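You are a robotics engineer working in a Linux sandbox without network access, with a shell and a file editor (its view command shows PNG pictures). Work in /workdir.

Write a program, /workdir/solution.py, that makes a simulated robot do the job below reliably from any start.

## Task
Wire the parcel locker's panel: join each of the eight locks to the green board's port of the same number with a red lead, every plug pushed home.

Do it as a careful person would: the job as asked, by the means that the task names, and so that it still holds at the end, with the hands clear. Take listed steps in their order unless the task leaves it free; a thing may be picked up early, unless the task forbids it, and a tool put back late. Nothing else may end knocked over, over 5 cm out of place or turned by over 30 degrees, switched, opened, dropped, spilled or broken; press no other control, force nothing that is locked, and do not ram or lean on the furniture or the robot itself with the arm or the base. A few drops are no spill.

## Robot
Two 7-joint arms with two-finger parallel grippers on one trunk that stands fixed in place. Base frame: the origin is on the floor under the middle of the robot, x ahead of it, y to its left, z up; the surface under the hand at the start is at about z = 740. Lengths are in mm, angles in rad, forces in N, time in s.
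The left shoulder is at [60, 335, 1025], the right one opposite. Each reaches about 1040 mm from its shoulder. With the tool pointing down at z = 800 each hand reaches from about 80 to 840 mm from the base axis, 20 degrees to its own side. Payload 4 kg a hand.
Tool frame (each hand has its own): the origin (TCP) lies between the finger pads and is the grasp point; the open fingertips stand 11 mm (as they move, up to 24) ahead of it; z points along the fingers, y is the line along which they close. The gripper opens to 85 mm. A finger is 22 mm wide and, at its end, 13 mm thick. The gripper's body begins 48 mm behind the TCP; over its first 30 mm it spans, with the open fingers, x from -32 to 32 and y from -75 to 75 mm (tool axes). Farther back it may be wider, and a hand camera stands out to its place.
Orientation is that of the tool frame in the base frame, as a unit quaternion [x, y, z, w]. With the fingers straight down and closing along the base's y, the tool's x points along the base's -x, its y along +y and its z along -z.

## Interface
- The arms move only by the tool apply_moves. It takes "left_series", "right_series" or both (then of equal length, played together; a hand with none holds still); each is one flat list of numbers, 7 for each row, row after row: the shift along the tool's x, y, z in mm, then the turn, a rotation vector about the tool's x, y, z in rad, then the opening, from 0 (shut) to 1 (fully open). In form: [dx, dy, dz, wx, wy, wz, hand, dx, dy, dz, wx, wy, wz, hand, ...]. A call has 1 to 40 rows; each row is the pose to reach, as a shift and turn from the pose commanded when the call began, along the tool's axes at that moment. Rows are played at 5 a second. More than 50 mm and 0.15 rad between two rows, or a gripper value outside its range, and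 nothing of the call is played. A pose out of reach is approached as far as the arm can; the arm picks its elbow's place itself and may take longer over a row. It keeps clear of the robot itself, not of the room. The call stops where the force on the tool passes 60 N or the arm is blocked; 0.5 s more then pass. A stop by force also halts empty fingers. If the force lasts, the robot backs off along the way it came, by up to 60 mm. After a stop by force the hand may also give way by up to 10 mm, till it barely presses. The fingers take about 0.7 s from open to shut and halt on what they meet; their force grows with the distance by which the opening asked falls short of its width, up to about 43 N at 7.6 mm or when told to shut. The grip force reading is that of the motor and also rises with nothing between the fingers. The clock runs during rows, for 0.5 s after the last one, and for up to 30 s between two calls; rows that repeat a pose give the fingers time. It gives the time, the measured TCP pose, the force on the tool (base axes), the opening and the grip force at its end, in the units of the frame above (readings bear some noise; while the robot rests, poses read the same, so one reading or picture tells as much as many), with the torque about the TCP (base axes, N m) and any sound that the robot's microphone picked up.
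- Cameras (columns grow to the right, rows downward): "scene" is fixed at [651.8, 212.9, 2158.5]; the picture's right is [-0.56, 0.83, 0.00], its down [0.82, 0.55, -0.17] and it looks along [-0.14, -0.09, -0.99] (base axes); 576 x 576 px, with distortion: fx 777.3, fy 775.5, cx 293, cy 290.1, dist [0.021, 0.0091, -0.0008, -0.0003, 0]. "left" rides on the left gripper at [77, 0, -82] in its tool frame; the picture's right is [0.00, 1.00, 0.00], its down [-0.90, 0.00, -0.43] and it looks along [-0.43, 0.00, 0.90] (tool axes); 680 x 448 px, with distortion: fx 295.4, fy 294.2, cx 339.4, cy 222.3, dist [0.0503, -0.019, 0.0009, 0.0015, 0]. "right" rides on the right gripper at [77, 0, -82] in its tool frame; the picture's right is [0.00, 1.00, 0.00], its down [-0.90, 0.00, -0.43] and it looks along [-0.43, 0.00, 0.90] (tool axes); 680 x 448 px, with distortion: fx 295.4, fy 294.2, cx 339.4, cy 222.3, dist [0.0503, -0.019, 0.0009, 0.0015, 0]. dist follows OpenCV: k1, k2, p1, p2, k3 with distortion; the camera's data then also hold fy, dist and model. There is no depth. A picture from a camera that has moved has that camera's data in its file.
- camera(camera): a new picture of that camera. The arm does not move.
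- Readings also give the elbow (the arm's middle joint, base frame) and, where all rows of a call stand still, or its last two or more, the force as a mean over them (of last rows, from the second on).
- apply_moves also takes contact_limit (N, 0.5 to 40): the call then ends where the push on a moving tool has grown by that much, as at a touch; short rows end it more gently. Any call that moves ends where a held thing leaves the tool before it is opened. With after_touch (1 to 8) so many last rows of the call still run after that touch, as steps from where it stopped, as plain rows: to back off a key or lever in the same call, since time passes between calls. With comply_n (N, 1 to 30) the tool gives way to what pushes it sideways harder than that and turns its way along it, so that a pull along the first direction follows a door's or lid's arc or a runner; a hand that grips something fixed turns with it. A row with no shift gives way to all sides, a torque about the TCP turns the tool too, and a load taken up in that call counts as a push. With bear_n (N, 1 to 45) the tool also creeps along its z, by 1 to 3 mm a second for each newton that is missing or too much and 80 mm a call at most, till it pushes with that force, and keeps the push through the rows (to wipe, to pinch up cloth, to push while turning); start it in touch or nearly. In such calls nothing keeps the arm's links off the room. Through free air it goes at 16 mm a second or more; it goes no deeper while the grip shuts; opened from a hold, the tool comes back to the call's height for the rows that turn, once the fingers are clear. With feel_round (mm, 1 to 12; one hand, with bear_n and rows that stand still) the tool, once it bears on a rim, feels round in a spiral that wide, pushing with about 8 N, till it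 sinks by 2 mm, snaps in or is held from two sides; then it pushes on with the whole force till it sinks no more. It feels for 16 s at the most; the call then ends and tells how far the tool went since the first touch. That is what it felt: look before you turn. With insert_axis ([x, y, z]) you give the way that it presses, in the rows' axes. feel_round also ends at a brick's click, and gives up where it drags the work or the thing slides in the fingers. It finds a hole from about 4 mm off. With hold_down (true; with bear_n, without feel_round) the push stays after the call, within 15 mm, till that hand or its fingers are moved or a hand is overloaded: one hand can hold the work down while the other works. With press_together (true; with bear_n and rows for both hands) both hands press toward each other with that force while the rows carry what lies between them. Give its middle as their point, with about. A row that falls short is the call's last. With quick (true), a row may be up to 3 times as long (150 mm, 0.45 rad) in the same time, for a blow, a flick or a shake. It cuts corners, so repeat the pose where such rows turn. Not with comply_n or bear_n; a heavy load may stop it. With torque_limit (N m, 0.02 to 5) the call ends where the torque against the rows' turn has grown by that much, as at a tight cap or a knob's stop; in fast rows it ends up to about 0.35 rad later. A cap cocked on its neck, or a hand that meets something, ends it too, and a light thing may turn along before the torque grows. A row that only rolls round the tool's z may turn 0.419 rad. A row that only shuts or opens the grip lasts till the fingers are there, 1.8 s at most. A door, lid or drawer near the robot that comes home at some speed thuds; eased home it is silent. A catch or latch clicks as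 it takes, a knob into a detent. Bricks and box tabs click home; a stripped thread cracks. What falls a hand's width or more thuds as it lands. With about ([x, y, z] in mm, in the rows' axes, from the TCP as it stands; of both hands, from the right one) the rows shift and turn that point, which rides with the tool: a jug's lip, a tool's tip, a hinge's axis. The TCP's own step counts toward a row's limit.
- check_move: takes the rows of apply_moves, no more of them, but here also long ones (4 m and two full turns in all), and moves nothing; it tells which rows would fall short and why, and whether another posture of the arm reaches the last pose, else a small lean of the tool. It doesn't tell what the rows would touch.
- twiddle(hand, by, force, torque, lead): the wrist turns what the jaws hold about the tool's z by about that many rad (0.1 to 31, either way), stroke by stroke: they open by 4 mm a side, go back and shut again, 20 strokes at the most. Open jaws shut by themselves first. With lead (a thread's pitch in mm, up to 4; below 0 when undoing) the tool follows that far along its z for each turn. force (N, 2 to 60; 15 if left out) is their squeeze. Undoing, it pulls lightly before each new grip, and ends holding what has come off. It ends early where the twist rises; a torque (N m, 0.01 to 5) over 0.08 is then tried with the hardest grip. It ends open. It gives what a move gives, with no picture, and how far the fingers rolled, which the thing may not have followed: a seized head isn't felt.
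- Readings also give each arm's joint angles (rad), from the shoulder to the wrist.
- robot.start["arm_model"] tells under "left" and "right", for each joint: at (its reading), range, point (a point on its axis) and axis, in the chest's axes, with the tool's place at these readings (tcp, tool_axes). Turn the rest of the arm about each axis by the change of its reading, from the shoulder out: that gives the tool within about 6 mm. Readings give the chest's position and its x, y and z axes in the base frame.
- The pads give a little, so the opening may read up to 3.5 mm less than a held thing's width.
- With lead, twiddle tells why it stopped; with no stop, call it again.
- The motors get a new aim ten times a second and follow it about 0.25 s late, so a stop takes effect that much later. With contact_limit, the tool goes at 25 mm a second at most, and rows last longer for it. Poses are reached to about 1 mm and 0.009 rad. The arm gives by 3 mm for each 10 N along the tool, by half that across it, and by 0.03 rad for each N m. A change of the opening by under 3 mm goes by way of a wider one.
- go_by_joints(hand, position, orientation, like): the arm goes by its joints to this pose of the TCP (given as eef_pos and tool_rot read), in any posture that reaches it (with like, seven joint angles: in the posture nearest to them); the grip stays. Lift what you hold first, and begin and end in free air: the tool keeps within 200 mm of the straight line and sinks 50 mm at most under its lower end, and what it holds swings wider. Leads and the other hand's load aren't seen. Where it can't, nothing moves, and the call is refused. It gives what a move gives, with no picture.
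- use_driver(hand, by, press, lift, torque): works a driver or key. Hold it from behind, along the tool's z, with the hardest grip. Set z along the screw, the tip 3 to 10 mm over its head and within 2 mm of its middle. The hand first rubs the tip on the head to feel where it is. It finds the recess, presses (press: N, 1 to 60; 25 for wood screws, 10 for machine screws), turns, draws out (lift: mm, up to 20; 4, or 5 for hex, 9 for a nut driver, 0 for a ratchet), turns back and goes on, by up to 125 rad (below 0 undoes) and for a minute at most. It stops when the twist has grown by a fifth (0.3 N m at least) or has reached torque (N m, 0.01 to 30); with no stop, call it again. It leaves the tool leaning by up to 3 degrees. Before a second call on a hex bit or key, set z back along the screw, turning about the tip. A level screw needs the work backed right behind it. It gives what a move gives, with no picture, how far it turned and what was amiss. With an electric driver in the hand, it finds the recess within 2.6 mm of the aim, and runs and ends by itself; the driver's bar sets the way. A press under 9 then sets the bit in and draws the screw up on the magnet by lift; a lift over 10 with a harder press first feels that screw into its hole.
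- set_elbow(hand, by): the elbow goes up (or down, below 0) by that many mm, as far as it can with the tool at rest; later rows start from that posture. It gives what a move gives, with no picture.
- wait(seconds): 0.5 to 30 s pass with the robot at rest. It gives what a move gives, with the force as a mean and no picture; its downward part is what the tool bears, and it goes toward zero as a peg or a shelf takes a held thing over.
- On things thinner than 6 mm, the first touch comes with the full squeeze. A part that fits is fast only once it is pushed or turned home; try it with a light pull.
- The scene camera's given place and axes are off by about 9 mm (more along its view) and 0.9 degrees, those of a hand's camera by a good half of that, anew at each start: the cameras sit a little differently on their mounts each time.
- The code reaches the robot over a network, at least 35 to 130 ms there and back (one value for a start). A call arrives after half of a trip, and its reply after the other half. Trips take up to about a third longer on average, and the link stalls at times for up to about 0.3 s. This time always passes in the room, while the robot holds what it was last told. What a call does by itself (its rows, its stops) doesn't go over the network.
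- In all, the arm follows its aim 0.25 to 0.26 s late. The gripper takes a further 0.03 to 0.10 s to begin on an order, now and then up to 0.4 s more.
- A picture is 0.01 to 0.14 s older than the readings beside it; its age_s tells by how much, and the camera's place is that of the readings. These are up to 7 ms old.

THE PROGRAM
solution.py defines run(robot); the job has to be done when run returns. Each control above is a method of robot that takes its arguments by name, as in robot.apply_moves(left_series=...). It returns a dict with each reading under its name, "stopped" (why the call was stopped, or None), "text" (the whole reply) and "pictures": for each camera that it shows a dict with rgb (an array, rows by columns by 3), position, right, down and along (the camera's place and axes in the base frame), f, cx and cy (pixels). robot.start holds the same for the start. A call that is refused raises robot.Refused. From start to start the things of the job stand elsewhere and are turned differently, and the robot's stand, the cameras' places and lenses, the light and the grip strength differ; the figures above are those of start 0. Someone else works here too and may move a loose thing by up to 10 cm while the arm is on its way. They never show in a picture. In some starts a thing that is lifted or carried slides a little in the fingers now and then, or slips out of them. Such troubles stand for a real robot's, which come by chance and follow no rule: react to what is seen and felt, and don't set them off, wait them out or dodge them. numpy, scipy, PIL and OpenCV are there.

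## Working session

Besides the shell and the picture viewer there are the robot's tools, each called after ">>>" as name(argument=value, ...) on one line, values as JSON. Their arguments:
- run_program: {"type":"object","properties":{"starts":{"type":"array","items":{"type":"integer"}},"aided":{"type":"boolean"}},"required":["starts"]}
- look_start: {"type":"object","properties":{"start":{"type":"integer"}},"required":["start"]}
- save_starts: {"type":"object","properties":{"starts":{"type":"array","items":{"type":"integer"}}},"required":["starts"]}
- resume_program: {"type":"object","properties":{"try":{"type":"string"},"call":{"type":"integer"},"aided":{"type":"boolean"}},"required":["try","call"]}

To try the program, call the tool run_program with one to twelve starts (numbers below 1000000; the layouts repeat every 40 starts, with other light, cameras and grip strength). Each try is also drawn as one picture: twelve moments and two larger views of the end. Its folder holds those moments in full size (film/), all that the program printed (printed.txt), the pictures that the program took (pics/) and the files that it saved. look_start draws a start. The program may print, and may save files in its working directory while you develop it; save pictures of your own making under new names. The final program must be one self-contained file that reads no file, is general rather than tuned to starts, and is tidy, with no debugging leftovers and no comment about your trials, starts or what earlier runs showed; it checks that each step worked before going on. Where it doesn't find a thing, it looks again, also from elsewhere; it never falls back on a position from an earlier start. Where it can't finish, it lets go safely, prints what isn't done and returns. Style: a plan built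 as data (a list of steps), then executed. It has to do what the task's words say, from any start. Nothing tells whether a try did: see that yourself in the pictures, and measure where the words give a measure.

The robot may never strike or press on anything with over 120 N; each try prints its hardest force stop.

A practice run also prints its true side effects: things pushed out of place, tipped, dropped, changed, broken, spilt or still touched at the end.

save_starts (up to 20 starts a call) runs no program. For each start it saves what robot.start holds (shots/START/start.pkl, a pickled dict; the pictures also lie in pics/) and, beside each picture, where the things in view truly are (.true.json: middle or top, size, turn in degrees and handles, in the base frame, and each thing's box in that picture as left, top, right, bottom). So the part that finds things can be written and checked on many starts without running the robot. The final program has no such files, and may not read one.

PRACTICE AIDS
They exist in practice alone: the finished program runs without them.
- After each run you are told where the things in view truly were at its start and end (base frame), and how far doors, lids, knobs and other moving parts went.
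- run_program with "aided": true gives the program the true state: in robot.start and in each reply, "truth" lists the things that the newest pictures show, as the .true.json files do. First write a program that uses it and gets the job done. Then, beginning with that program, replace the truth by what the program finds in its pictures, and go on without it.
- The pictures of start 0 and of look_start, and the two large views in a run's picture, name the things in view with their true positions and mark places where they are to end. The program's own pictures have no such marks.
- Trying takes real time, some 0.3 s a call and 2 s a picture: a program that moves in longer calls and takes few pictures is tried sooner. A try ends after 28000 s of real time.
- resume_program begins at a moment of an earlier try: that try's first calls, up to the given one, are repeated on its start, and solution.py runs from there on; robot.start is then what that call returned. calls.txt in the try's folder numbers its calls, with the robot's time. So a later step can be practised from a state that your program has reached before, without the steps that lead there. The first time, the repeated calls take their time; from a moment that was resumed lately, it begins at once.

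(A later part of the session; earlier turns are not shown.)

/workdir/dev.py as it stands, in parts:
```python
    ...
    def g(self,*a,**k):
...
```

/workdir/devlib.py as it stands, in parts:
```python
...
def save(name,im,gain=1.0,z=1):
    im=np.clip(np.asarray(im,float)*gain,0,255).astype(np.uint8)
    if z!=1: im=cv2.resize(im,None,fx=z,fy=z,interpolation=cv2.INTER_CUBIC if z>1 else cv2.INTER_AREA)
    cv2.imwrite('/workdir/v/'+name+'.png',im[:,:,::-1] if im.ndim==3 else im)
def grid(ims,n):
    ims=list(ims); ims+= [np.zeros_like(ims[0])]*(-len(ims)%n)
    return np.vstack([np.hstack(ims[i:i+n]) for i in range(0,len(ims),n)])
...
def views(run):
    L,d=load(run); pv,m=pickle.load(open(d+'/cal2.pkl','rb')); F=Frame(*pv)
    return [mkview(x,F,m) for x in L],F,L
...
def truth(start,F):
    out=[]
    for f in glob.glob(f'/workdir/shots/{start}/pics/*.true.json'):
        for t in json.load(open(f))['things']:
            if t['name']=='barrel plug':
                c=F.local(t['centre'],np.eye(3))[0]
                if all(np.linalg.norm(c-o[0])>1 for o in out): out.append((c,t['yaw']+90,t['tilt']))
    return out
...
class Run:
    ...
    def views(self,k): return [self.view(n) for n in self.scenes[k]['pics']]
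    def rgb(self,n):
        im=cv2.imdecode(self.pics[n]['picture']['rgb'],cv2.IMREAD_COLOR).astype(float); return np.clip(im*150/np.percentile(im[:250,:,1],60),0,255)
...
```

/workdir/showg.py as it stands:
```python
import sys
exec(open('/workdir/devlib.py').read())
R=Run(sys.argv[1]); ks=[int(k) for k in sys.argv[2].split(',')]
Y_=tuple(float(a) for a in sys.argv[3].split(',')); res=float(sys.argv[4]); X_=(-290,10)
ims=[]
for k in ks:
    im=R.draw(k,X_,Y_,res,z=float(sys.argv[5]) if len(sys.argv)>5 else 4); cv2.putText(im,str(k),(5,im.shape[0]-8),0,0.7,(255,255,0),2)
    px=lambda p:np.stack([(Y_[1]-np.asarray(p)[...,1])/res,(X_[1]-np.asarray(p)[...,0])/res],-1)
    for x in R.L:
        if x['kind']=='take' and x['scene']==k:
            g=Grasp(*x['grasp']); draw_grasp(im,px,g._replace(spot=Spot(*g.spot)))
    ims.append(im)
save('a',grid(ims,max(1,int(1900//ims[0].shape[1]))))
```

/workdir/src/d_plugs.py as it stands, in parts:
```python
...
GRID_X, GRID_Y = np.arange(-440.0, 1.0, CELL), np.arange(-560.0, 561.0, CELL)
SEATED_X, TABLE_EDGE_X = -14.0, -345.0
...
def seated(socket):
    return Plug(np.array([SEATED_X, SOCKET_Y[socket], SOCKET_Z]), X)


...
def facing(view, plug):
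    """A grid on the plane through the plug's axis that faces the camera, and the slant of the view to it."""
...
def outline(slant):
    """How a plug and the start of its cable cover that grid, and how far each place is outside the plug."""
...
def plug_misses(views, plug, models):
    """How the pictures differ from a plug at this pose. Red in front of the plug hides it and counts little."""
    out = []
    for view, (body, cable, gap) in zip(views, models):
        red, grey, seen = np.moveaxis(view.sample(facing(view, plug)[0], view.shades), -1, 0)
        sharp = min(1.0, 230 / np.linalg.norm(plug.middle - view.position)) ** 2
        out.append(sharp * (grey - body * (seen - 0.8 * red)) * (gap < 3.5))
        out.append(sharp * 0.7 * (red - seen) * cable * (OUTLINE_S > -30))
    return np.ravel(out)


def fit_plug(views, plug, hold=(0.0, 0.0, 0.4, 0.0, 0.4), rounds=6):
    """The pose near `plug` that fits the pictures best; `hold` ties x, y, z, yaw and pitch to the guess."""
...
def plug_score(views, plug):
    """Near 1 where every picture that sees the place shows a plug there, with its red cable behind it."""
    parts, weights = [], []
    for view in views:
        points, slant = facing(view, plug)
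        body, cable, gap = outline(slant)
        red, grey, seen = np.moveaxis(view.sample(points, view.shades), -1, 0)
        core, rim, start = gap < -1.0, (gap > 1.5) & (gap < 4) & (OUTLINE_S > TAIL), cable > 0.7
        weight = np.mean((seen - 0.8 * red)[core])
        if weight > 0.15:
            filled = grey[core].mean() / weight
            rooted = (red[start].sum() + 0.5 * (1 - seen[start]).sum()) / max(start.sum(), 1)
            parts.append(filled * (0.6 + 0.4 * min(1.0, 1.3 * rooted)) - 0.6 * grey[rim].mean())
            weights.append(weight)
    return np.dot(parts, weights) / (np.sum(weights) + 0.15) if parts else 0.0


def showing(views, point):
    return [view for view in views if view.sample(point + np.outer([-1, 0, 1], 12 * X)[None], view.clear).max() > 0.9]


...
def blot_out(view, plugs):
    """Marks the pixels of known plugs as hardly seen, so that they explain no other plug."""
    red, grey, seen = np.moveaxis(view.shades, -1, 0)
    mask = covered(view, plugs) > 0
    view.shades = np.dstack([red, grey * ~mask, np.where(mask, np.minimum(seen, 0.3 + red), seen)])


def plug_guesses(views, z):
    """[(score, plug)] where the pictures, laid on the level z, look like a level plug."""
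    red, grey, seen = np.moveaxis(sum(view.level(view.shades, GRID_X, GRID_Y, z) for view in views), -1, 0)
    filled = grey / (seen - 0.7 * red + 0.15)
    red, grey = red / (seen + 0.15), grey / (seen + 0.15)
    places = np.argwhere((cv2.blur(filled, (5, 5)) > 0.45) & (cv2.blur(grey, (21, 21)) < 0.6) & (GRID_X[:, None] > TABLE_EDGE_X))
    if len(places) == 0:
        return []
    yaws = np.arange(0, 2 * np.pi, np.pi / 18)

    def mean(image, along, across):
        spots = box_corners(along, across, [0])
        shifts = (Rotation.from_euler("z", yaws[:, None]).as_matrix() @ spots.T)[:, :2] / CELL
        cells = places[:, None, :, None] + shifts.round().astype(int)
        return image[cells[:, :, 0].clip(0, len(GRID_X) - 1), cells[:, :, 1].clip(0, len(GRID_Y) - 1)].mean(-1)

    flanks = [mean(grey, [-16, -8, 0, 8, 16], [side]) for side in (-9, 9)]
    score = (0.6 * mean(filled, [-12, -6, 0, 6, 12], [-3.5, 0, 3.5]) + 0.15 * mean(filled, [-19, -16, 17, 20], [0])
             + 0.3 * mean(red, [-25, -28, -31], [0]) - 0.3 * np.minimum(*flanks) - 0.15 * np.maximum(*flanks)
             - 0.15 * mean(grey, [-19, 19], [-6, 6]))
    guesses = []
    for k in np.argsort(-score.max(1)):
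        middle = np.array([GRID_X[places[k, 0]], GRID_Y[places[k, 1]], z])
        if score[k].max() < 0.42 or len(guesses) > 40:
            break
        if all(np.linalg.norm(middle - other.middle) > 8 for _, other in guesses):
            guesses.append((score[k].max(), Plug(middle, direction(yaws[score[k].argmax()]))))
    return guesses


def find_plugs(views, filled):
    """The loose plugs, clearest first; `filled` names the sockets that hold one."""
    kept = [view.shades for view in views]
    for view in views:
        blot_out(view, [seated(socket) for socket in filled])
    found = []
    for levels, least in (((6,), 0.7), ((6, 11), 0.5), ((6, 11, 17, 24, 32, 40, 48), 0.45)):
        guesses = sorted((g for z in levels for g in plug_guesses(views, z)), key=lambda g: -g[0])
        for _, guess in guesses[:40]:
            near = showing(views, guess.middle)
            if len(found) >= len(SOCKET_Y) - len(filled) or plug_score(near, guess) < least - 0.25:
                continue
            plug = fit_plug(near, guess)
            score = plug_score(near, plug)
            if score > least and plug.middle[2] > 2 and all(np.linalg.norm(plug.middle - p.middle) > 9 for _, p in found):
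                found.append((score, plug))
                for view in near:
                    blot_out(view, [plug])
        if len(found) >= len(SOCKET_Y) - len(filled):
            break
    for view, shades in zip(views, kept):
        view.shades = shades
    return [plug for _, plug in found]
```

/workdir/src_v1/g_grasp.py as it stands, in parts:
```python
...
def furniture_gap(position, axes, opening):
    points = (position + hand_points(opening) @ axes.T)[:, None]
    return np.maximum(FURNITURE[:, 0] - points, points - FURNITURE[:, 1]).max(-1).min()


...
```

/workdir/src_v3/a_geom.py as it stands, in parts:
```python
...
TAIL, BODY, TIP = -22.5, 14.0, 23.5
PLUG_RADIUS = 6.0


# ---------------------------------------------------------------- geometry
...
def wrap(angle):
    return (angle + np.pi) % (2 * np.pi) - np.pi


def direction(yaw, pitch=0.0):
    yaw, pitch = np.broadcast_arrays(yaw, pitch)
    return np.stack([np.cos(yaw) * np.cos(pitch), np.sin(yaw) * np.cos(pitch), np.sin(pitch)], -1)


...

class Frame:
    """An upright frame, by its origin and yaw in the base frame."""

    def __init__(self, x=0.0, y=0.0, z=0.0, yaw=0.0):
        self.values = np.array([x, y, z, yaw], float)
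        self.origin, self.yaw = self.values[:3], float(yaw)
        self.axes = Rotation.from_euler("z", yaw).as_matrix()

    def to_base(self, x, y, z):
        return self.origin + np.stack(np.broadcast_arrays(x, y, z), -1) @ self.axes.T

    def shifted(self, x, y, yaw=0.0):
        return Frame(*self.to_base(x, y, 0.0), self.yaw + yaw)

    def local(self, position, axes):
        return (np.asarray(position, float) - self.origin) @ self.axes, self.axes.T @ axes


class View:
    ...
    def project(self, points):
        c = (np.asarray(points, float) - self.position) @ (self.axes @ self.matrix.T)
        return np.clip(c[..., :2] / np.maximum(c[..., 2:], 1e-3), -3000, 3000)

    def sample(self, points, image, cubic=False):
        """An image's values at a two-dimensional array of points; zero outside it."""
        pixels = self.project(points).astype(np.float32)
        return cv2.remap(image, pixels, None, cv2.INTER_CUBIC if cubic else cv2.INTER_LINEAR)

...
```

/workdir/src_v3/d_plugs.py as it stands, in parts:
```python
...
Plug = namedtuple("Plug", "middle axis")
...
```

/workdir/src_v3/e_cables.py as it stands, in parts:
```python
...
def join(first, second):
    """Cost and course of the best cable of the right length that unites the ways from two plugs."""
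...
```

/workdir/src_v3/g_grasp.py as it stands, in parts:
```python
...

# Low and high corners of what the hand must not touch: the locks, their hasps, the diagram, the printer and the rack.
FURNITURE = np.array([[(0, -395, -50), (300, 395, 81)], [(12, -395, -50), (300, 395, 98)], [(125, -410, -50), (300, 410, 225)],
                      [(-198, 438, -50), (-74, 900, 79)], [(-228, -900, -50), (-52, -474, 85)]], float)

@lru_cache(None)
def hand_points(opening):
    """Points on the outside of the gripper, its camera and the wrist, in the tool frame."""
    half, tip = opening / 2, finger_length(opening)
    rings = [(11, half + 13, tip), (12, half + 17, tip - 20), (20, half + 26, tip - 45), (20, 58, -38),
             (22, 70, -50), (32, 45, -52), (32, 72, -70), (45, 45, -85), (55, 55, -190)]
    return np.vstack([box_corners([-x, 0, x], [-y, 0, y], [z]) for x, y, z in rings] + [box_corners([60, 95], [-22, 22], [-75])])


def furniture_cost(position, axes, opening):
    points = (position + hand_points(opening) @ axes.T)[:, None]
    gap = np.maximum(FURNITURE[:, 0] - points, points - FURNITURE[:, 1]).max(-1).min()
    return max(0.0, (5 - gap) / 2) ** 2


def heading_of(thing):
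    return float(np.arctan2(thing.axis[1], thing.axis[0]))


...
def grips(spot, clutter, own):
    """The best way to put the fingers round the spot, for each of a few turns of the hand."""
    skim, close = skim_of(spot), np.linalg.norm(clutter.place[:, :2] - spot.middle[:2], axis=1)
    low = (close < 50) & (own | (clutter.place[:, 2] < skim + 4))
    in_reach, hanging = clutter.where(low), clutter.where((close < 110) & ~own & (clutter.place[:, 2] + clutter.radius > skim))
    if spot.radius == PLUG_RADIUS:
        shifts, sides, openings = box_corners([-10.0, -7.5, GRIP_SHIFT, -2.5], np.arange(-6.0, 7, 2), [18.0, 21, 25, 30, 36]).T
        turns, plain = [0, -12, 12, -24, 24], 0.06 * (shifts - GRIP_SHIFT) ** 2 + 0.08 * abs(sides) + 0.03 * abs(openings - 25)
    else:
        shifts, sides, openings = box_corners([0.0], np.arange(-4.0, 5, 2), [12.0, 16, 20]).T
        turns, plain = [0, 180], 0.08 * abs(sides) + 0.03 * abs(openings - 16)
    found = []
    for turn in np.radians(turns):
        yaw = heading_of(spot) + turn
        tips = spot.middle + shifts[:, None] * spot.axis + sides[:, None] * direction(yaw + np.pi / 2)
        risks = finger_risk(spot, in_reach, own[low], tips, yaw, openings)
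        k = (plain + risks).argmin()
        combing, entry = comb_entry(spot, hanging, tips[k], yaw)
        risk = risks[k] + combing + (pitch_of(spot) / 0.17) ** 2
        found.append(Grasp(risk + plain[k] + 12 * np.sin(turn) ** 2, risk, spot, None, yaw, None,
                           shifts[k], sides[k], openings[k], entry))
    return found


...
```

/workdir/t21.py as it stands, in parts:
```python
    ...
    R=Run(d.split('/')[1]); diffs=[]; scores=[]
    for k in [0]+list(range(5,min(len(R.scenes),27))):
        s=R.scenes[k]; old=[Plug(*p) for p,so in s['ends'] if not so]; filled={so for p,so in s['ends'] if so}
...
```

```bash
cd /workdir && cat > t22.py <<'EOF'
exec(open('/workdir/devlib.py').read())
eo,en=[],[]
for d in sorted(glob.glob('runs/013_start*')+glob.glob('runs/009_start*')):
    R=Run(d.split('/')[1]); st=int(d.split('start')[-1]); s=R.scenes[0]; F=Frame(*R.pics[s['pics'][0]]['frame']); T=truth(st,F)
    V=R.views(0)
    for p,so in s['ends']:
        p=Plug(*p); q=fit_plug(showing(V,p.middle),p)
        dd=[np.linalg.norm(t[0]-p.middle) for t in T]; j=int(np.argmin(dd))
        if dd[j]<6:
            for e,x in ((eo,p),(en,q)):
                dv=x.middle-T[j][0]; e.append([dv@x.axis,dv@np.cross(Z,x.axis),dv[2],np.degrees(np.arcsin(x.axis[2]))])
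for e in (eo,en): e=np.array(e); print(len(e),np.median(e,0),e.std(0),np.percentile(abs(e-np.median(e,0)),98,axis=0))
R=Run('013_start14')
for k in (13,14,16):
    V=R.views(k); g=Plug(np.array([-65.,26,16]),direction(1.05,0)); filled=R.scenes[k]['filled']
    for v in V: blot_out(v,[seated(s) for s in filled])
    near=showing(V,g.middle); p=fit_plug(near,g)
    print(k,'score guess',plug_score(near,g),'fit',p.middle,np.degrees(heading_of(p)),np.degrees(np.arcsin(p.axis[2])),plug_score(near,p),[round(float(plug_score([v],p)),2) for v in near])
    gs=sorted((g for z in (6,11,17,24,32,40,48) for g in plug_guesses(V,z)),key=lambda g:-g[0])
    print(len(gs),[(i,round(float(s),2),q.middle.astype(int).tolist(),round(np.degrees(heading_of(q)))) for i,(s,q) in enumerate(gs) if np.linalg.norm((q.middle-g.middle)[:2])<15][:4])
    print([(round(float(s),2),q.middle.astype(int).tolist()) for s,q in gs[:40:3]])
EOF
python3 t22.py
```

```text
240 [-1.32 -0.02  0.38 -1.39] [0.92 0.73 0.66 0.93] [1.91 1.6  1.59 2.05]
240 [-0.63  0.04  0.33 -1.95] [0.81 0.68 0.67 1.57] [1.82 1.5  1.66 4.13]
13 score guess 0.3743095656200094 fit [-62.57  27.66  14.47] 59.68003948030483 -7.004768164347664 0.4673275812624742 [0.31, 0.33, 0.36, 0.49, 0.56]
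173 [(47, 0.48, [-54, 36, 6], 50), (55, 0.48, [-62, 30, 17], 60), (62, 0.47, [-62, 26, 11], 50), (63, 0.47, [-58, 34, 11], 60)]
[(0.93, [-176, 68, 6]), (0.86, [-182, 302, 6]), (0.7, [-54, 274, 6]), (0.69, [-64, 320, 6]), (0.65, [-58, 322, 11]), (0.63, [-48, 276, 11]), (0.61, [-190, 462, 11]), (0.59, [-172, 442, 11]), (0.58, [-38, 278, 6]), (0.57, [-182, 442, 11]), (0.55, [-182, 52, 6]), (0.54, [-192, 470, 11]), (0.53, [-194, 452, 17]), (0.53, [-176, 76, 11])]
14 score guess 0.3626666800061312 fit [-62.82  27.05  14.59] 59.518278127932845 -6.506226552725449 0.4397331209775653 [0.29, 0.29, 0.34, 0.47, 0.54]
152 [(44, 0.47, [-64, 26, 17], 60), (52, 0.47, [-58, 32, 11], -110), (56, 0.46, [-54, 34, 6], 50), (90, 0.44, [-70, 16, 24], 50)]
[(0.92, [-176, 68, 6]), (0.78, [-56, 316, 6]), (0.69, [-180, 300, 11]), (0.64, [-190, 304, 6]), (0.63, [-176, 74, 11]), (0.6, [-180, 440, 17]), (0.59, [-174, 76, 6]), (0.58, [-172, 438, 17]), (0.57, [-188, 440, 24]), (0.54, [-190, 464, 6]), (0.52, [-64, 314, 17]), (0.51, [-188, 456, 11]), (0.5, [-194, 456, 24]), (0.49, [-186, 448, 11])]
16 score guess 0.34889291511740167 fit [-62.55  27.61  14.73] 60.536975188950215 -5.942635971929094 0.4227509539013144 [0.32, 0.28, 0.29, 0.48, 0.49]
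106 [(11, 0.47, [-58, 32, 11], -110), (15, 0.47, [-62, 30, 17], 60), (39, 0.45, [-62, 24, 11], 50), (42, 0.45, [-70, 16, 24], 50)]
[(0.93, [-176, 68, 6]), (0.63, [-180, 60, 11]), (0.52, [-176, 76, 11]), (0.48, [-84, 456, 48]), (0.47, [-62, 488, 11]), (0.47, [-62, 30, 17]), (0.46, [-72, 476, 32]), (0.46, [0, 378, 40]), (0.46, [-60, 490, 6]), (0.46, [-10, 226, 32]), (0.46, [-68, 482, 24]), (0.45, [-76, 470, 40]), (0.45, [-72, 488, 40]), (0.45, [-62, 24, 11])]
```

```bash
cd /workdir && python3 - <<'EOF'
p='src/d_plugs.py'; s=open(p).read()
def rep(a,b):
    global s
    assert s.count(a)==1,a
    s=s.replace(a,b)
rep("weight = np.mean((seen - 0.8 * red)[core])","weight = np.mean((seen - 0.9 * np.minimum(2 * red, seen))[core])")
rep("filled * (0.6 + 0.4 * min(1.0, 1.3 * rooted))","filled * (0.3 + 0.7 * min(1.0, 1.5 * rooted))")
rep("""    places = np.argwhere((cv2.blur(filled, (5, 5)) > 0.45) & (cv2.blur(grey, (21, 21)) < 0.6) & (GRID_X[:, None] > TABLE_EDGE_X))
""","""    places = np.argwhere((cv2.blur(filled, (5, 5)) > 0.4) & (cv2.blur(grey, (21, 21)) < 0.6)
                         & (cv2.blur(red, (35, 35)) > 0.004) & (GRID_X[:, None] > TABLE_EDGE_X))
""")
open(p,'w').write(s)
EOF
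sed -i 's/for k in \[0\]+list(range(5,min(len(R.scenes),27)))/for k in [0]+list(range(7,min(len(R.scenes),30)))/' t21.py
export OMP_NUM_THREADS=1; (python3 t21.py 0 > o0.txt 2>&1 &  python3 t21.py 1 > o1.txt 2>&1; wait); cat o0.txt o1.txt | sed 's/ mean .* scores//' | cut -c1-200
```

```text
009_start0 88 [0.67 0.68 0.83]
  009_start10 12 n 16  +[ -34 -177    7]|-15 s0.74 -[ -38 -176    8]|-12
009_start10 71 [0.64 0.65 0.87]
009_start22 123 [0.77 0.8  0.86]
  009_start4 16 n 16  +[-14 -86  38]|5 s0.76 -[-374   39   11]|83
  009_start4 18 n 16  +[-14 236  34]|4 s0.58 -[-373   28   11]|85
009_start4 66 [0.58 0.7  0.83]
009_start6 171 [0.63 0.67 0.85]
  009_start8 20 n 15 
  009_start8 21 n 15 
  009_start8 22 n 15  -[-364   68   47]|-83
  009_start8 23 n 15 
  009_start8 24 n 15  -[-376  160   11]|87
  009_start8 25 n 16  +[  -7 -183   38]|-11 s0.33
  009_start8 26 n 15 
  009_start8 28 n 15 
  009_start8 29 n 15  +[-44 -65  11]|-40 s0.48
009_start8 106 [0.33 0.71 0.9 ]
013_start11 64 [0.78 0.83 0.88]
  013_start13 10 n 16  +[-222  155    7]|26 s0.78 -[-218  157    7]|26
013_start13 81 [0.76 0.77 0.89]
013_start15 62 [0.83 0.83 0.87]
013_start17 62 [0.79 0.8  0.88]
013_start19 64 [0.68 0.77 0.88]
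013_start21 64 [0.69 0.7  0.84]
009_start1 79 [0.78 0.84 0.91]
009_start2 73 [0.75 0.77 0.86]
009_start3 63 [0.71 0.72 0.85]
  009_start5 17 n 16  +[-25 100   7]|4 s0.67 -[-30 100   7]|2
009_start5 122 [0.67 0.75 0.87]
009_start7 64 [0.73 0.75 0.87]
009_start9 75 [0.68 0.72 0.89]
013_start12 63 [0.8  0.81 0.9 ]
  013_start14 8 n 16  +[-60  28  11]|48 s0.55 -[-55  33  12]|51
  013_start14 9 n 16  +[-52  45   7]|-102 s0.75 -[-62  33  15]|61
  013_start14 13 n 16  +[-181  440   15]|-2 s0.57 -[-65  26  16]|60
  013_start14 14 n 16  +[-181  443   10]|-2 s0.50
  013_start14 15 n 16  +[-181  443   10]|-2 s0.51 -[-65  26  16]|61
  013_start14 16 n 15 
  013_start14 17 n 16  +[-63  27  15]|60 s0.48
  013_start14 19 n 16  +[-40 -54  11]|-32 s0.65 -[-376  -46   24]|-87
  013_start14 20 n 16  +[-42 -53  11]|-33 s0.57 -[-40 -57  15]|-37
013_start14 73 [0.48 0.51 0.85]
  013_start16 8 n 16  +[  -5 -167    6]|-89 s0.67 -[  -7 -167   10]|-88
  013_start16 11 n 16  +[  -5 -167    6]|-90 s0.62 -[  -7 -167   10]|-89
013_start16 68 [0.62 0.64 0.85]
  013_start18 18 n 16  +[-48  -9  11]|-4 s0.67
  013_start18 20 n 16  +[-48 -10  10]|-4 s0.75
  013_start18 22 n 16  +[-47 -11  14]|-24 s0.50 -[-371   27   11]|-78
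  013_start18 23 n 16  +[-46 -10  14]|-23 s0.48
  013_start18 24 n 16  +[-44 -11  12]|-20 s0.76
  013_start18 25 n 16  +[-46 -10  12]|-23 s0.56 -[-412  333    6]|74
  013_start18 26 n 16  +[-46 -10  14]|-24 s0.47
  013_start18 27 n 16  +[-44 -11  12]|-20 s0.71 -[-359   41   48]|-82
  013_start18 28 n 16  +[-46 -10  14]|-23 s0.49 -[-366   36   32]|84
  013_start18 29 n 16  +[-46 -11  14]|-24 s0.48
013_start18 83 [0.47 0.48 0.91]
  013_start20 0 n 16  +[ -40 -404    6]|29 s0.78 -[ -43 -403   10]|28
  013_start20 13 n 16  +[-82  12   7]|-11 s0.75 -[-85  13  10]|-11
013_start20 62 [0.69 0.71 0.88]
013_start23 75 [0.79 0.8  0.91]
```

```bash
cd /workdir && cat > t23.py <<'EOF'
exec(open('/workdir/devlib.py').read())
rows=[]
for run,k,g in [('013_start18',22,Plug(np.array([-44.,-11,12]),direction(-0.35,-0.3))),('013_start14',14,Plug(np.array([-63.,27,15]),direction(1.05,0))),('013_start14',14,Plug(np.array([-181.,443,10]),direction(0,0))),('009_start8',20,Plug(np.array([-44.,-65,11]),direction(-0.7,0)))]:
    R=Run(run); V=R.views(k); filled=R.scenes[k]['filled']
    for v in V: blot_out(v,[seated(s) for s in filled])
    near=showing(V,g.middle); p=fit_plug(near,g,rounds=12)
    print(run,k,'score guess',plug_score(near,g),'fit',p.middle,np.degrees(heading_of(p)),np.degrees(np.arcsin(p.axis[2])),plug_score(near,p),[round(float(plug_score([v],p)),2) for v in near])
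    a=[];b=[]
    for v in near[:6]:
        pts,sl=facing(v,p); body,cable,gap=outline(sl)
        f=lambda im:cv2.resize(im,None,fx=4.4,fy=4.4,interpolation=cv2.INTER_LINEAR)
        e=abs(f(gap))<0.15
        A=f(v.sample(pts,v.rgb)*150/np.percentile(v.rgb[...,1],70)); B=f(v.sample(pts,v.shades))*[255,255,80]; A[e]=255; B[e]=255
        a.append(np.vstack([A,B]))
    rows.append(np.hstack((a+[a[0]*0]*6)[:6]))
save('a',np.vstack(rows))
EOF
python3 t23.py
```

```text
013_start18 22 score guess 0.6614434800042719 fit [-43.66 -11.03  11.61] -19.082774939097515 -25.426250025438936 0.729673472369661 [0.39, 0.57, 0.32, 0.74, 0.74, 0.74]
013_start14 14 score guess 0.3426029840957642 fit [-61.27  28.08  13.37] 56.219397711369446 -9.951773041397043 0.5255084338565668 [0.21, 0.24, 0.52, 0.58, 0.68]
013_start14 14 score guess 0.5583055929236315 fit [-181.04  443.07    9.06] -1.8963474597489574 -0.09107360452233922 0.5016980121216127 [0.37, 0.37, 0.57]
009_start8 20 score guess 0.0 fit [-35.8  -60.28  10.07] -49.57921179614209 0.8474201963587857 0.0 [0.0, 0.0, 0.0, 0.0, 0.0, 0.0]
```

View /workdir/v/a.png

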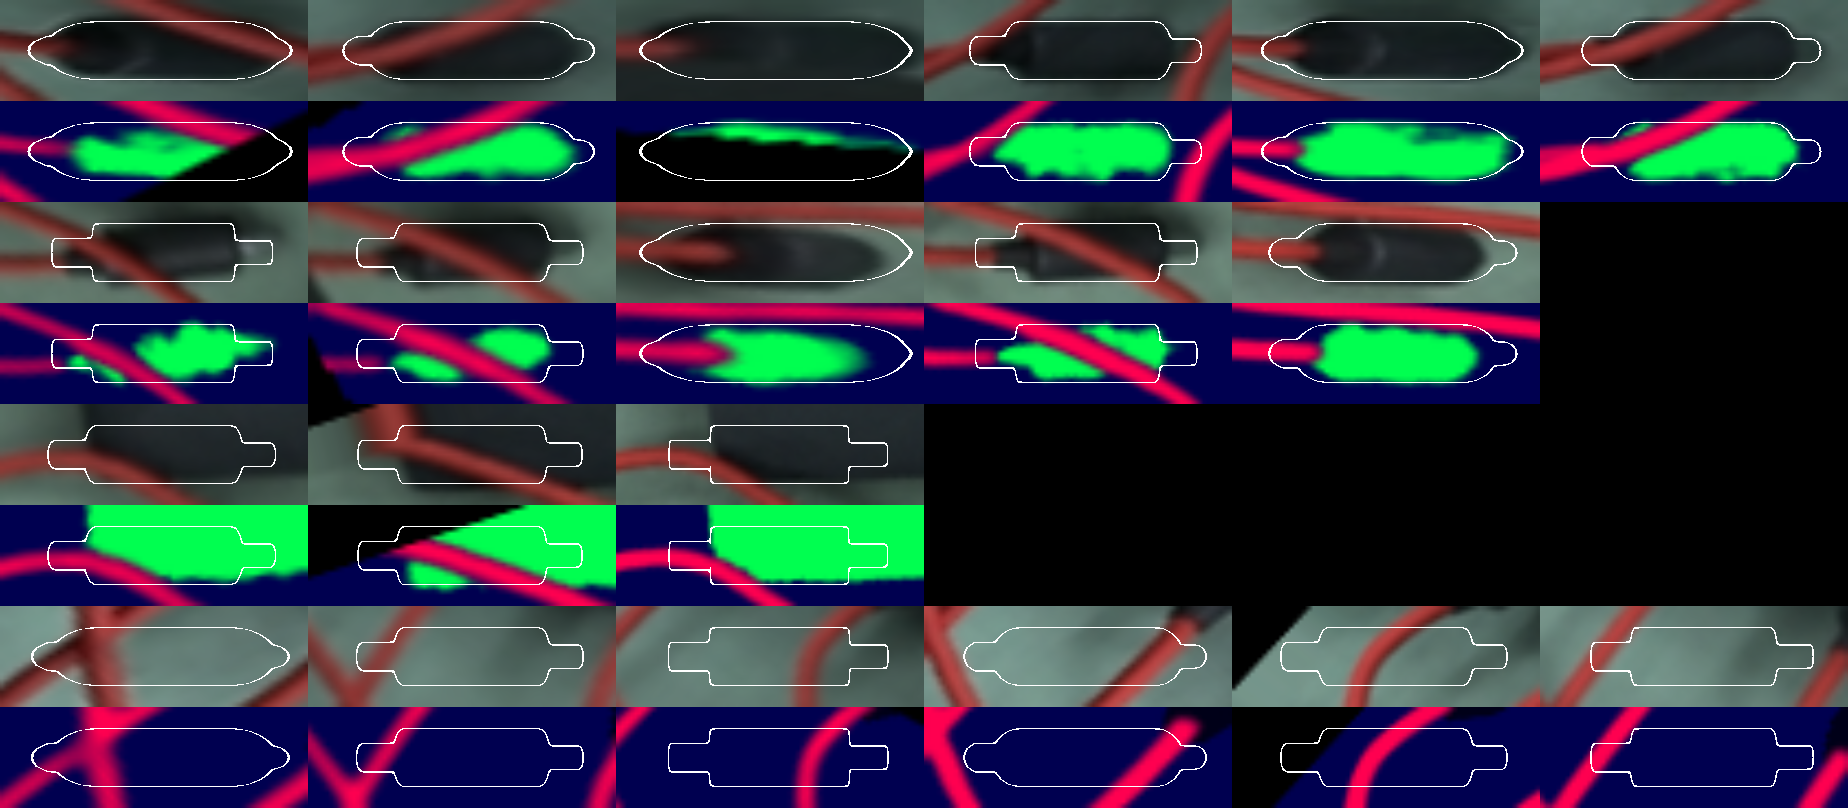

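```bash
cd /workdir && python3 - <<'EOF'
def edit(p,*pairs):
    s=open(p).read()
    for a,b in pairs:
        assert s.count(a)==1,a
        s=s.replace(a,b)
    open(p,'w').write(s)
g=open('src/g_grasp.py').read()
a=g.index("# Low and high corners"); b=g.index("\n\n\n@lru_cache")
furn=g[a:b]
edit('src/g_grasp.py',("\n\n"+furn,""),
("""    points = (position + hand_points(opening) @ axes.T)[:, None]
    gap = np.maximum(FURNITURE[:, 0] - points, points - FURNITURE[:, 1]).max(-1).min()
    return max(0.0, (5 - gap) / 2) ** 2""","""    return max(0.0, (5 - furniture_gap(position + hand_points(opening) @ axes.T)) / 2) ** 2"""))
edit('src/a_geom.py',("PLUG_RADIUS = 6.0\n","PLUG_RADIUS = 6.0\n\n"+furn+"\n"),
("class Frame:",'''def furniture_gap(points):
    points = np.reshape(points, (-1, 1, 3))
    return np.maximum(FURNITURE[:, 0] - points, points - FURNITURE[:, 1]).max(-1).min()


class Frame:'''))
edit('src/d_plugs.py',("""            plug = fit_plug(near, guess)
            score = plug_score(near, plug)
            if score > least and plug.middle[2] > 2 and all(np.linalg.norm(plug.middle - p.middle) > 9 for _, p in found):
                found.append((score, plug))
""","""            plug = fit_plug(near, guess)
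            if plug.middle[2] > PLUG_RADIUS + 3:
                plug = fit_plug(near, plug)
            if (plug_score(near, plug) > least and plug.middle[2] > 2 and furniture_gap(plug.middle) > 1
                    and all(np.linalg.norm(plug.middle - other.middle) > 9 for other in found)):
                found.append(plug)
"""),("    return [plug for _, plug in found]","    return found"),
("plug_score(near, guess) < least - 0.25","plug_score(near, guess) < least - 0.3"),
("(grey - body * (seen - 0.8 * red))","(grey - body * (seen - 0.9 * np.minimum(2 * red, seen)))"))
EOF
cat > t22.py <<'EOF'
exec(open('/workdir/devlib.py').read())
en=[]
for d in sorted(glob.glob('runs/013_start*')+glob.glob('runs/009_start*')):
    R=Run(d.split('/')[1]); st=int(d.split('start')[-1]); s=R.scenes[0]; F=Frame(*R.pics[s['pics'][0]]['frame']); T=truth(st,F)
    V=R.views(0); P=find_plugs(V,set())
    if len(P)!=16: print(d,len(P))
    for x in P:
        dd=[np.linalg.norm(t[0]-x.middle) for t in T]; j=int(np.argmin(dd))
        if dd[j]<8:
            dv=x.middle-T[j][0]; en.append([dv@x.axis,dv@np.cross(Z,x.axis),dv[2],np.degrees(np.arcsin(x.axis[2])),np.degrees(wrap(heading_of(x)-np.radians(T[j][1])+F.yaw))])
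e=np.array(en); print(len(e),np.median(e,0),e.std(0),np.percentile(abs(e-np.median(e,0)),98,axis=0))
EOF
export OMP_NUM_THREADS=1; python3 t22.py > o2.txt 2>&1 & (python3 t21.py 0 > o0.txt 2>&1 &  python3 t21.py 1 > o1.txt 2>&1; wait); wait; cat o2.txt o0.txt o1.txt | sed 's/ mean .* scores//' | cut -c1-200 | grep -v "^0.*\[0\.[6-9]"
```

```text
240 [-0.68  0.04  0.18 -1.32  0.12] [ 0.79  0.67  0.64  1.04 19.8 ] [1.69 1.51 1.61 2.72 1.85]
  009_start10 12 n 16  +[ -34 -177    7]|-15 s0.74 -[ -38 -176    8]|-12
  009_start4 16 n 16  +[-13 -86  37]|5 s0.81 -[-374   39   11]|83
  009_start4 18 n 16  +[-13 236  35]|4 s0.60 -[-373   28   11]|85
  009_start8 20 n 15 
  009_start8 21 n 15 
  009_start8 22 n 15  -[-364   68   47]|-83
  009_start8 23 n 15 
  009_start8 24 n 15  -[-376  160   11]|87
  009_start8 25 n 15 
  009_start8 26 n 15 
  009_start8 28 n 15 
  009_start8 29 n 16  +[-46 -64  12]|-32 s0.63 +[ -20 -370   46]|-37 s0.39
009_start8 106 [0.39 0.72 0.9 ]
  013_start13 10 n 16  +[-222  155    7]|26 s0.77 -[-218  157    7]|26
  009_start5 17 n 16  +[-25 100   7]|4 s0.71 -[-30 100   7]|2
  009_start7 14 n 16  +[-22  60   7]|1 s0.77 -[-25  60  10]|1
  013_start14 8 n 16  +[-60  28  12]|47 s0.50 -[-55  33  12]|51
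  013_start14 9 n 15  +[-52  45   7]|-102 s0.75 -[-48  62  10]|57 -[-62  33  15]|61
  013_start14 13 n 16  +[-61  28  12]|53 s0.66 -[-65  26  16]|60
  013_start14 14 n 16  +[-61  27  12]|54 s0.59
  013_start14 15 n 16  +[-61  27  11]|54 s0.54 -[-65  26  16]|61
  013_start14 16 n 16  +[-61  28  11]|54 s0.63
  013_start14 17 n 16  +[-62  28  15]|56 s0.62
  013_start14 19 n 16  +[-41 -54  12]|-30 s0.74 -[-376  -46   24]|-87
  013_start14 20 n 16  +[-41 -54  11]|-30 s0.70 -[-40 -57  15]|-37
013_start14 72 [0.5  0.57 0.85]
  013_start16 8 n 16  +[  -5 -166    6]|-89 s0.66 -[  -7 -167   10]|-88
  013_start16 11 n 16  +[  -5 -166    6]|-90 s0.62 -[  -7 -167   10]|-89
  013_start18 18 n 16  +[-48  -9  10]|-3 s0.74
  013_start18 20 n 16  +[-48 -10  10]|-4 s0.76
  013_start18 22 n 16  +[-45 -11  12]|-20 s0.75 -[-371   27   11]|-78
  013_start18 23 n 16  +[-45 -10  12]|-20 s0.75
  013_start18 24 n 16  +[-44 -11  12]|-19 s0.72
  013_start18 25 n 16  +[-45 -11  12]|-19 s0.78 -[-412  333    6]|74
  013_start18 26 n 16  +[-45 -10  12]|-20 s0.73
  013_start18 27 n 16  +[-44 -11  12]|-19 s0.69 -[-359   41   48]|-82
  013_start18 28 n 16  +[-45 -10  12]|-20 s0.76 -[-366   36   32]|84
  013_start18 29 n 16  +[-45 -10  12]|-20 s0.74
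  013_start20 0 n 16  +[ -40 -404    6]|30 s0.77 -[ -43 -403   10]|28
  013_start20 13 n 16  +[-82  12   7]|-11 s0.75 -[-85  13  10]|-11
```

```bash
cd /workdir && grep -E "^(SCENE (19|20|29)|TROUB)" runs/009_start8/dev.txt | cut -c1-250 | head -8; cat > t24.py <<'EOF'
exec(open('/workdir/devlib.py').read())
R=Run('009_start8'); V=R.views(20)
ims=[]
for v in V:
    c=v.project(np.array([-20.,-60,10]))
    if 0<c[0]<680:
        M=np.array([[2.5,0,300-2.5*c[0]],[0,2.5,250-2.5*c[1]]],np.float32); ims.append(cv2.warpAffine(v.rgb*150/np.percentile(v.rgb[...,1],70),M,(600,380),flags=cv2.INTER_CUBIC))
save('a',grid(ims[:6],3))
EOF
python3 t24.py
```

```text
TROUBLE c279 the plug is held too high to be put in
SCENE 19 c483 pics 192..199 ends 16 dt 5  P8-L8 14/50 ; P7-L7 60/10 ; P6-L6 16/27 ; P5-L5 16/31 ; P4-15(-10,-212,7|-57) 25/10 ; P3-L3 14/60 ; P2-L2 15/21 ; P1-L1 13/21
SCENE 20 c503 pics 200..207 ends 15 dt 6 FILLDIFF {('lock', 6)} P8-L8 14/20 ; P6-14(-26,-150,7|-22) 57/3 ; P5-L5 17/20 ; P4-L7 30/18 ; P3-L3 14/53 ; P2-L2 14/22 ; P1-L1 14/22
TROUBLE c550 a finger landed on something
TROUBLE c593 a finger landed on something
TROUBLE c607 the hand did not get over the lead (out of reach)
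TROUBLE c621 the hand did not get over the lead (out of reach)
SCENE 29 c680 pics 278..285 ends 14 dt 8  P8-L8 60/14 ; P6-13(-19,-147,6|-24) 52/15 ; P5-L5 15/16 ; P4-L4 60/14 ; P3-L3 15/53 ; P2-L2 17/20 ; P1-L1 15/20
```

View /workdir/v/a.png

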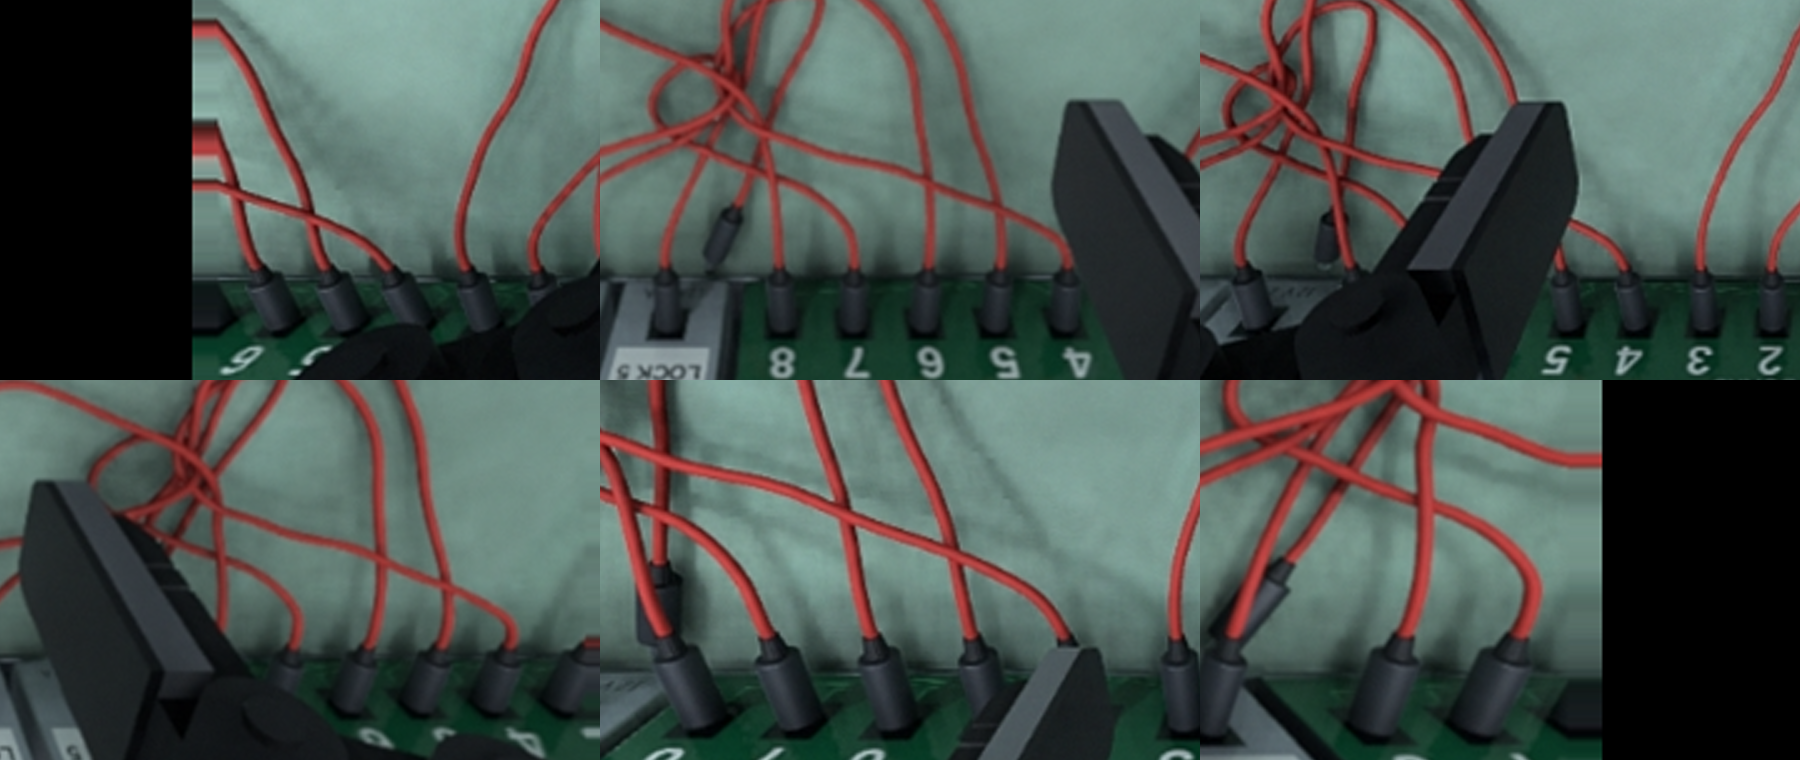

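```bash
cd /workdir && grep -E "^(TAKE|INSERT|DRAW)" runs/013_start14/dev.txt | head -16 | cut -c1-60 | paste - - ; python3 showg.py 013_start14 0,1,2,3,4,5,6,7 -330,330 1.4; cp v/a.png v/b.png;  python3 showg.py 013_start18 0,6,7,8,10,11,12,13 -250,330 1.25
```

```text
TAKE c26 15  [-47.9  51.5   7.1] hd 3 pt -2 cost 0.1 risk 0.	INSERT ('lock', 3) [-5.7 -0.  20.8] [-98.6  -0.   17. ]
TAKE c52 15  [-53.    5.3   6.9] hd -12 pt -2 cost 0.2 risk 	INSERT ('port', 3) [-5.  -0.  21.4] [-98.2   0.   18.7]
TAKE c78 10  [ -79.3 -232.5    6.8] hd -22 pt -1 cost 0.2 ri	INSERT ('port', 7) [-4.6  0.  20.7] [-98.4   0.   17.5]
TAKE c104 8  [ -80.8 -326.8    6.7] hd 7 pt -2 cost 0.2 risk	INSERT ('port', 8) [-5.4 -0.  21.1] [-98.3  -0.   18.4]
TAKE c130 5  [ -72.  -367.1    6.4] hd -54 pt -2 cost 0.3 ri	INSERT ('lock', 8) [-6.5 -0.  21.3] [-98.4   0.   17.5]
TAKE c156 14  [-76.4 -58.8   6.5] hd -63 pt -2 cost 0.8 risk	INSERT ('port', 6) [-5.   0.  21.1] [-98.4  -0.   17.9]
TAKE c183 6  [ -94.4 -274.9    6.7] hd -47 pt -2 cost 0.3 ri	INSERT ('lock', 7) [-5.  -0.  20.8] [-98.5   0.   17.4]
TAKE c209 9  [-107.8 -100.8    6.8] hd -50 pt -1 cost 1.3 ri	INSERT ('lock', 6) [-8.7  0.  20.4] [-99.4  -0.   10.8]
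```

View /workdir/v/b.png

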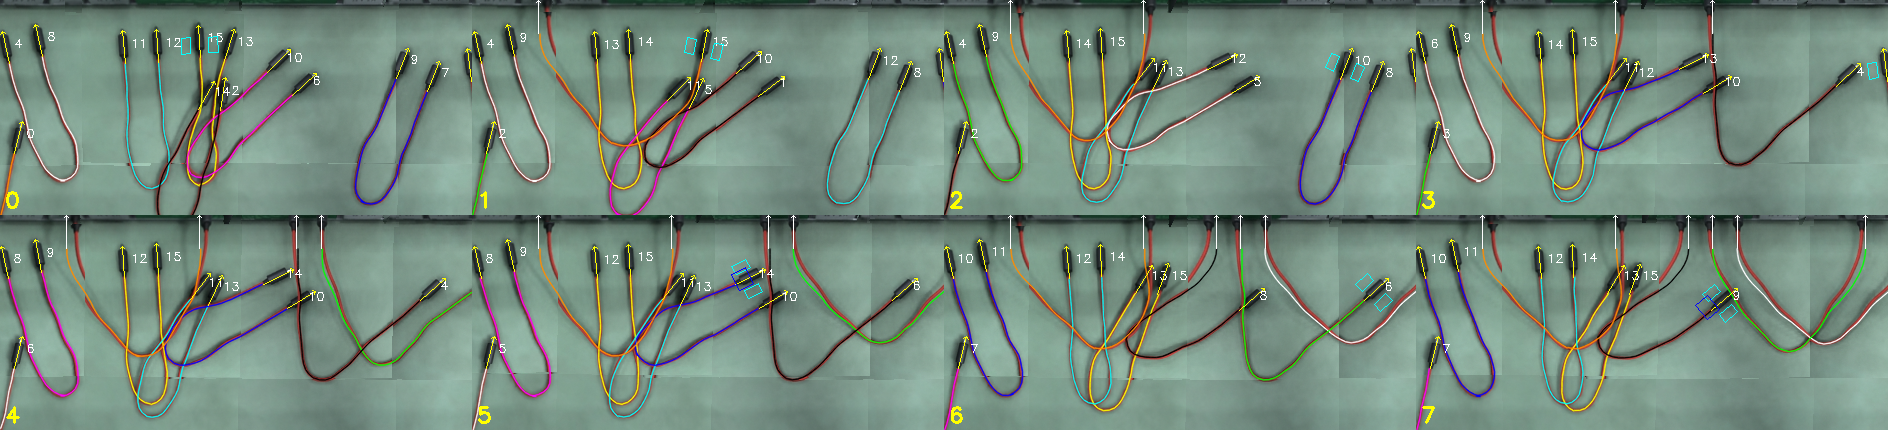

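View /workdir/v/a.png

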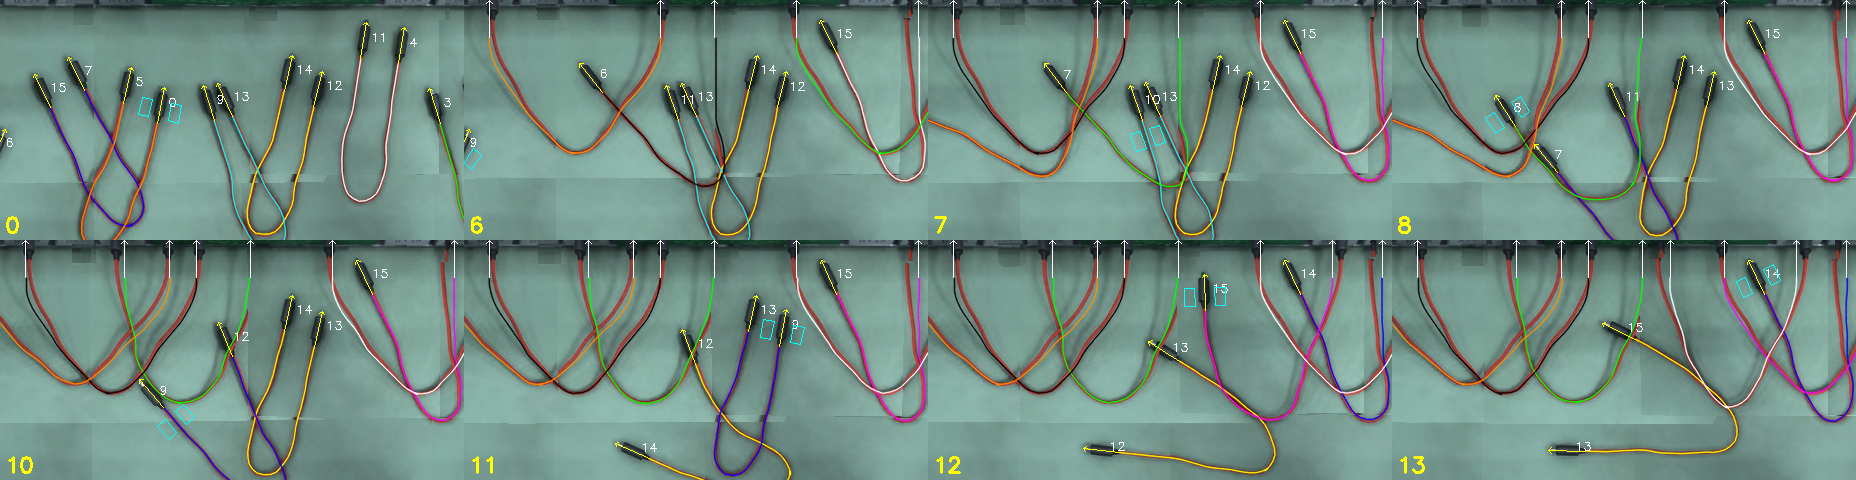

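```bash
cd /workdir && cat > t25.py <<'EOF'
exec(open('/workdir/devlib.py').read())
def crossings(a,b):
    p,r=a[:-1,None],np.diff(a,axis=0)[:,None]; q,s=b[None,:-1],np.diff(b,axis=0)[None]
    cr=lambda u,v:u[...,0]*v[...,1]-u[...,1]*v[...,0]
    den=cr(r,s)+1e-9; t=cr(q-p,s)/den; u=cr(q-p,r)/den
    i,j=np.nonzero((t>=0)&(t<1)&(u>=0)&(u<1))
    A=p[i,0]+t[i,j,None]*r[i,0]; B=q[0,j]+u[i,j,None]*s[0,j]
    return A,A[:,2]-B[:,2],np.sign(den[i,j]),i,j
if __name__=='__main__':
  for d in sorted(glob.glob('runs/013_start*')+glob.glob('runs/009_start*')):
    R=Run(d.split('/')[1]); s=R.scenes[0]; out=[]
    for a,b in combinations(s['leads'],2):
        if a[1] is None or b[1] is None: continue
        A,dz,sg,i,j=crossings(a[1],b[1])
        if len(A): out.append('y%.0f:%s%s'%(A[:,1].mean(),dz.round().astype(int).tolist(),' LINK%d'%(np.sum(np.sign(dz)*sg)/2) if abs(np.sum(np.sign(dz)*sg))>=2 else ''))
    print(d[5:],' '.join(out))
EOF
python3 t25.py
```

```text
009_start0 y-151:[-3, 5, -2] LINK-1 y114:[-6, -3]
009_start1 y-318:[-4] y94:[4]
009_start10 
009_start2 y-5:[4, -2, -3, -2] LINK-1 y373:[2]
009_start22 y-99:[-2, 2, 5, 4] LINK-1 y138:[3]
009_start3 y4:[-1, -4] y197:[5, 2, 3] y-212:[-4, 2] LINK1
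009_start4 y330:[0, -3, -2]
009_start5 y65:[-5, -5] y-159:[-3, 5] LINK-1
009_start6 y-128:[1, -4] LINK1 y-171:[5] y271:[2, -3] LINK-1
009_start7 y126:[-5, -7, -5, 4] LINK1
009_start8 y-264:[-2, -6] y179:[-5]
009_start9 y-66:[-5, -3]
013_start11 y54:[4, -3] LINK1 y326:[-2]
013_start12 y2:[-3] y264:[4, -4, -2, -2, -3, 3]
013_start13 y97:[6, 2] y-155:[-5]
013_start14 y49:[-5, 11, -8, -8] LINK-1 y40:[5, 7] y100:[-4, -6] y36:[4, -3] LINK1
013_start15 y232:[-3, 4] LINK-1
013_start16 y73:[3, 1, 1, -5] LINK-1 y-91:[-3, 2, -6, -4] LINK1 y-286:[3, 1]
013_start17 y188:[7, 7, 7] y304:[0]
013_start18 y-8:[4, -3] LINK-1 y184:[-4, -5, -2, -5]
013_start19 y-124:[-4, -5, -3, -4]
013_start20 y-10:[2, -3] LINK1 y284:[-2, -2, -4, 5] LINK-1 y252:[-4]
013_start21 y-180:[2, 5] y232:[-4, 5] LINK-1 y248:[-2] y246:[3]
013_start23 y196:[-4, 5] LINK-1 y147:[5]
```

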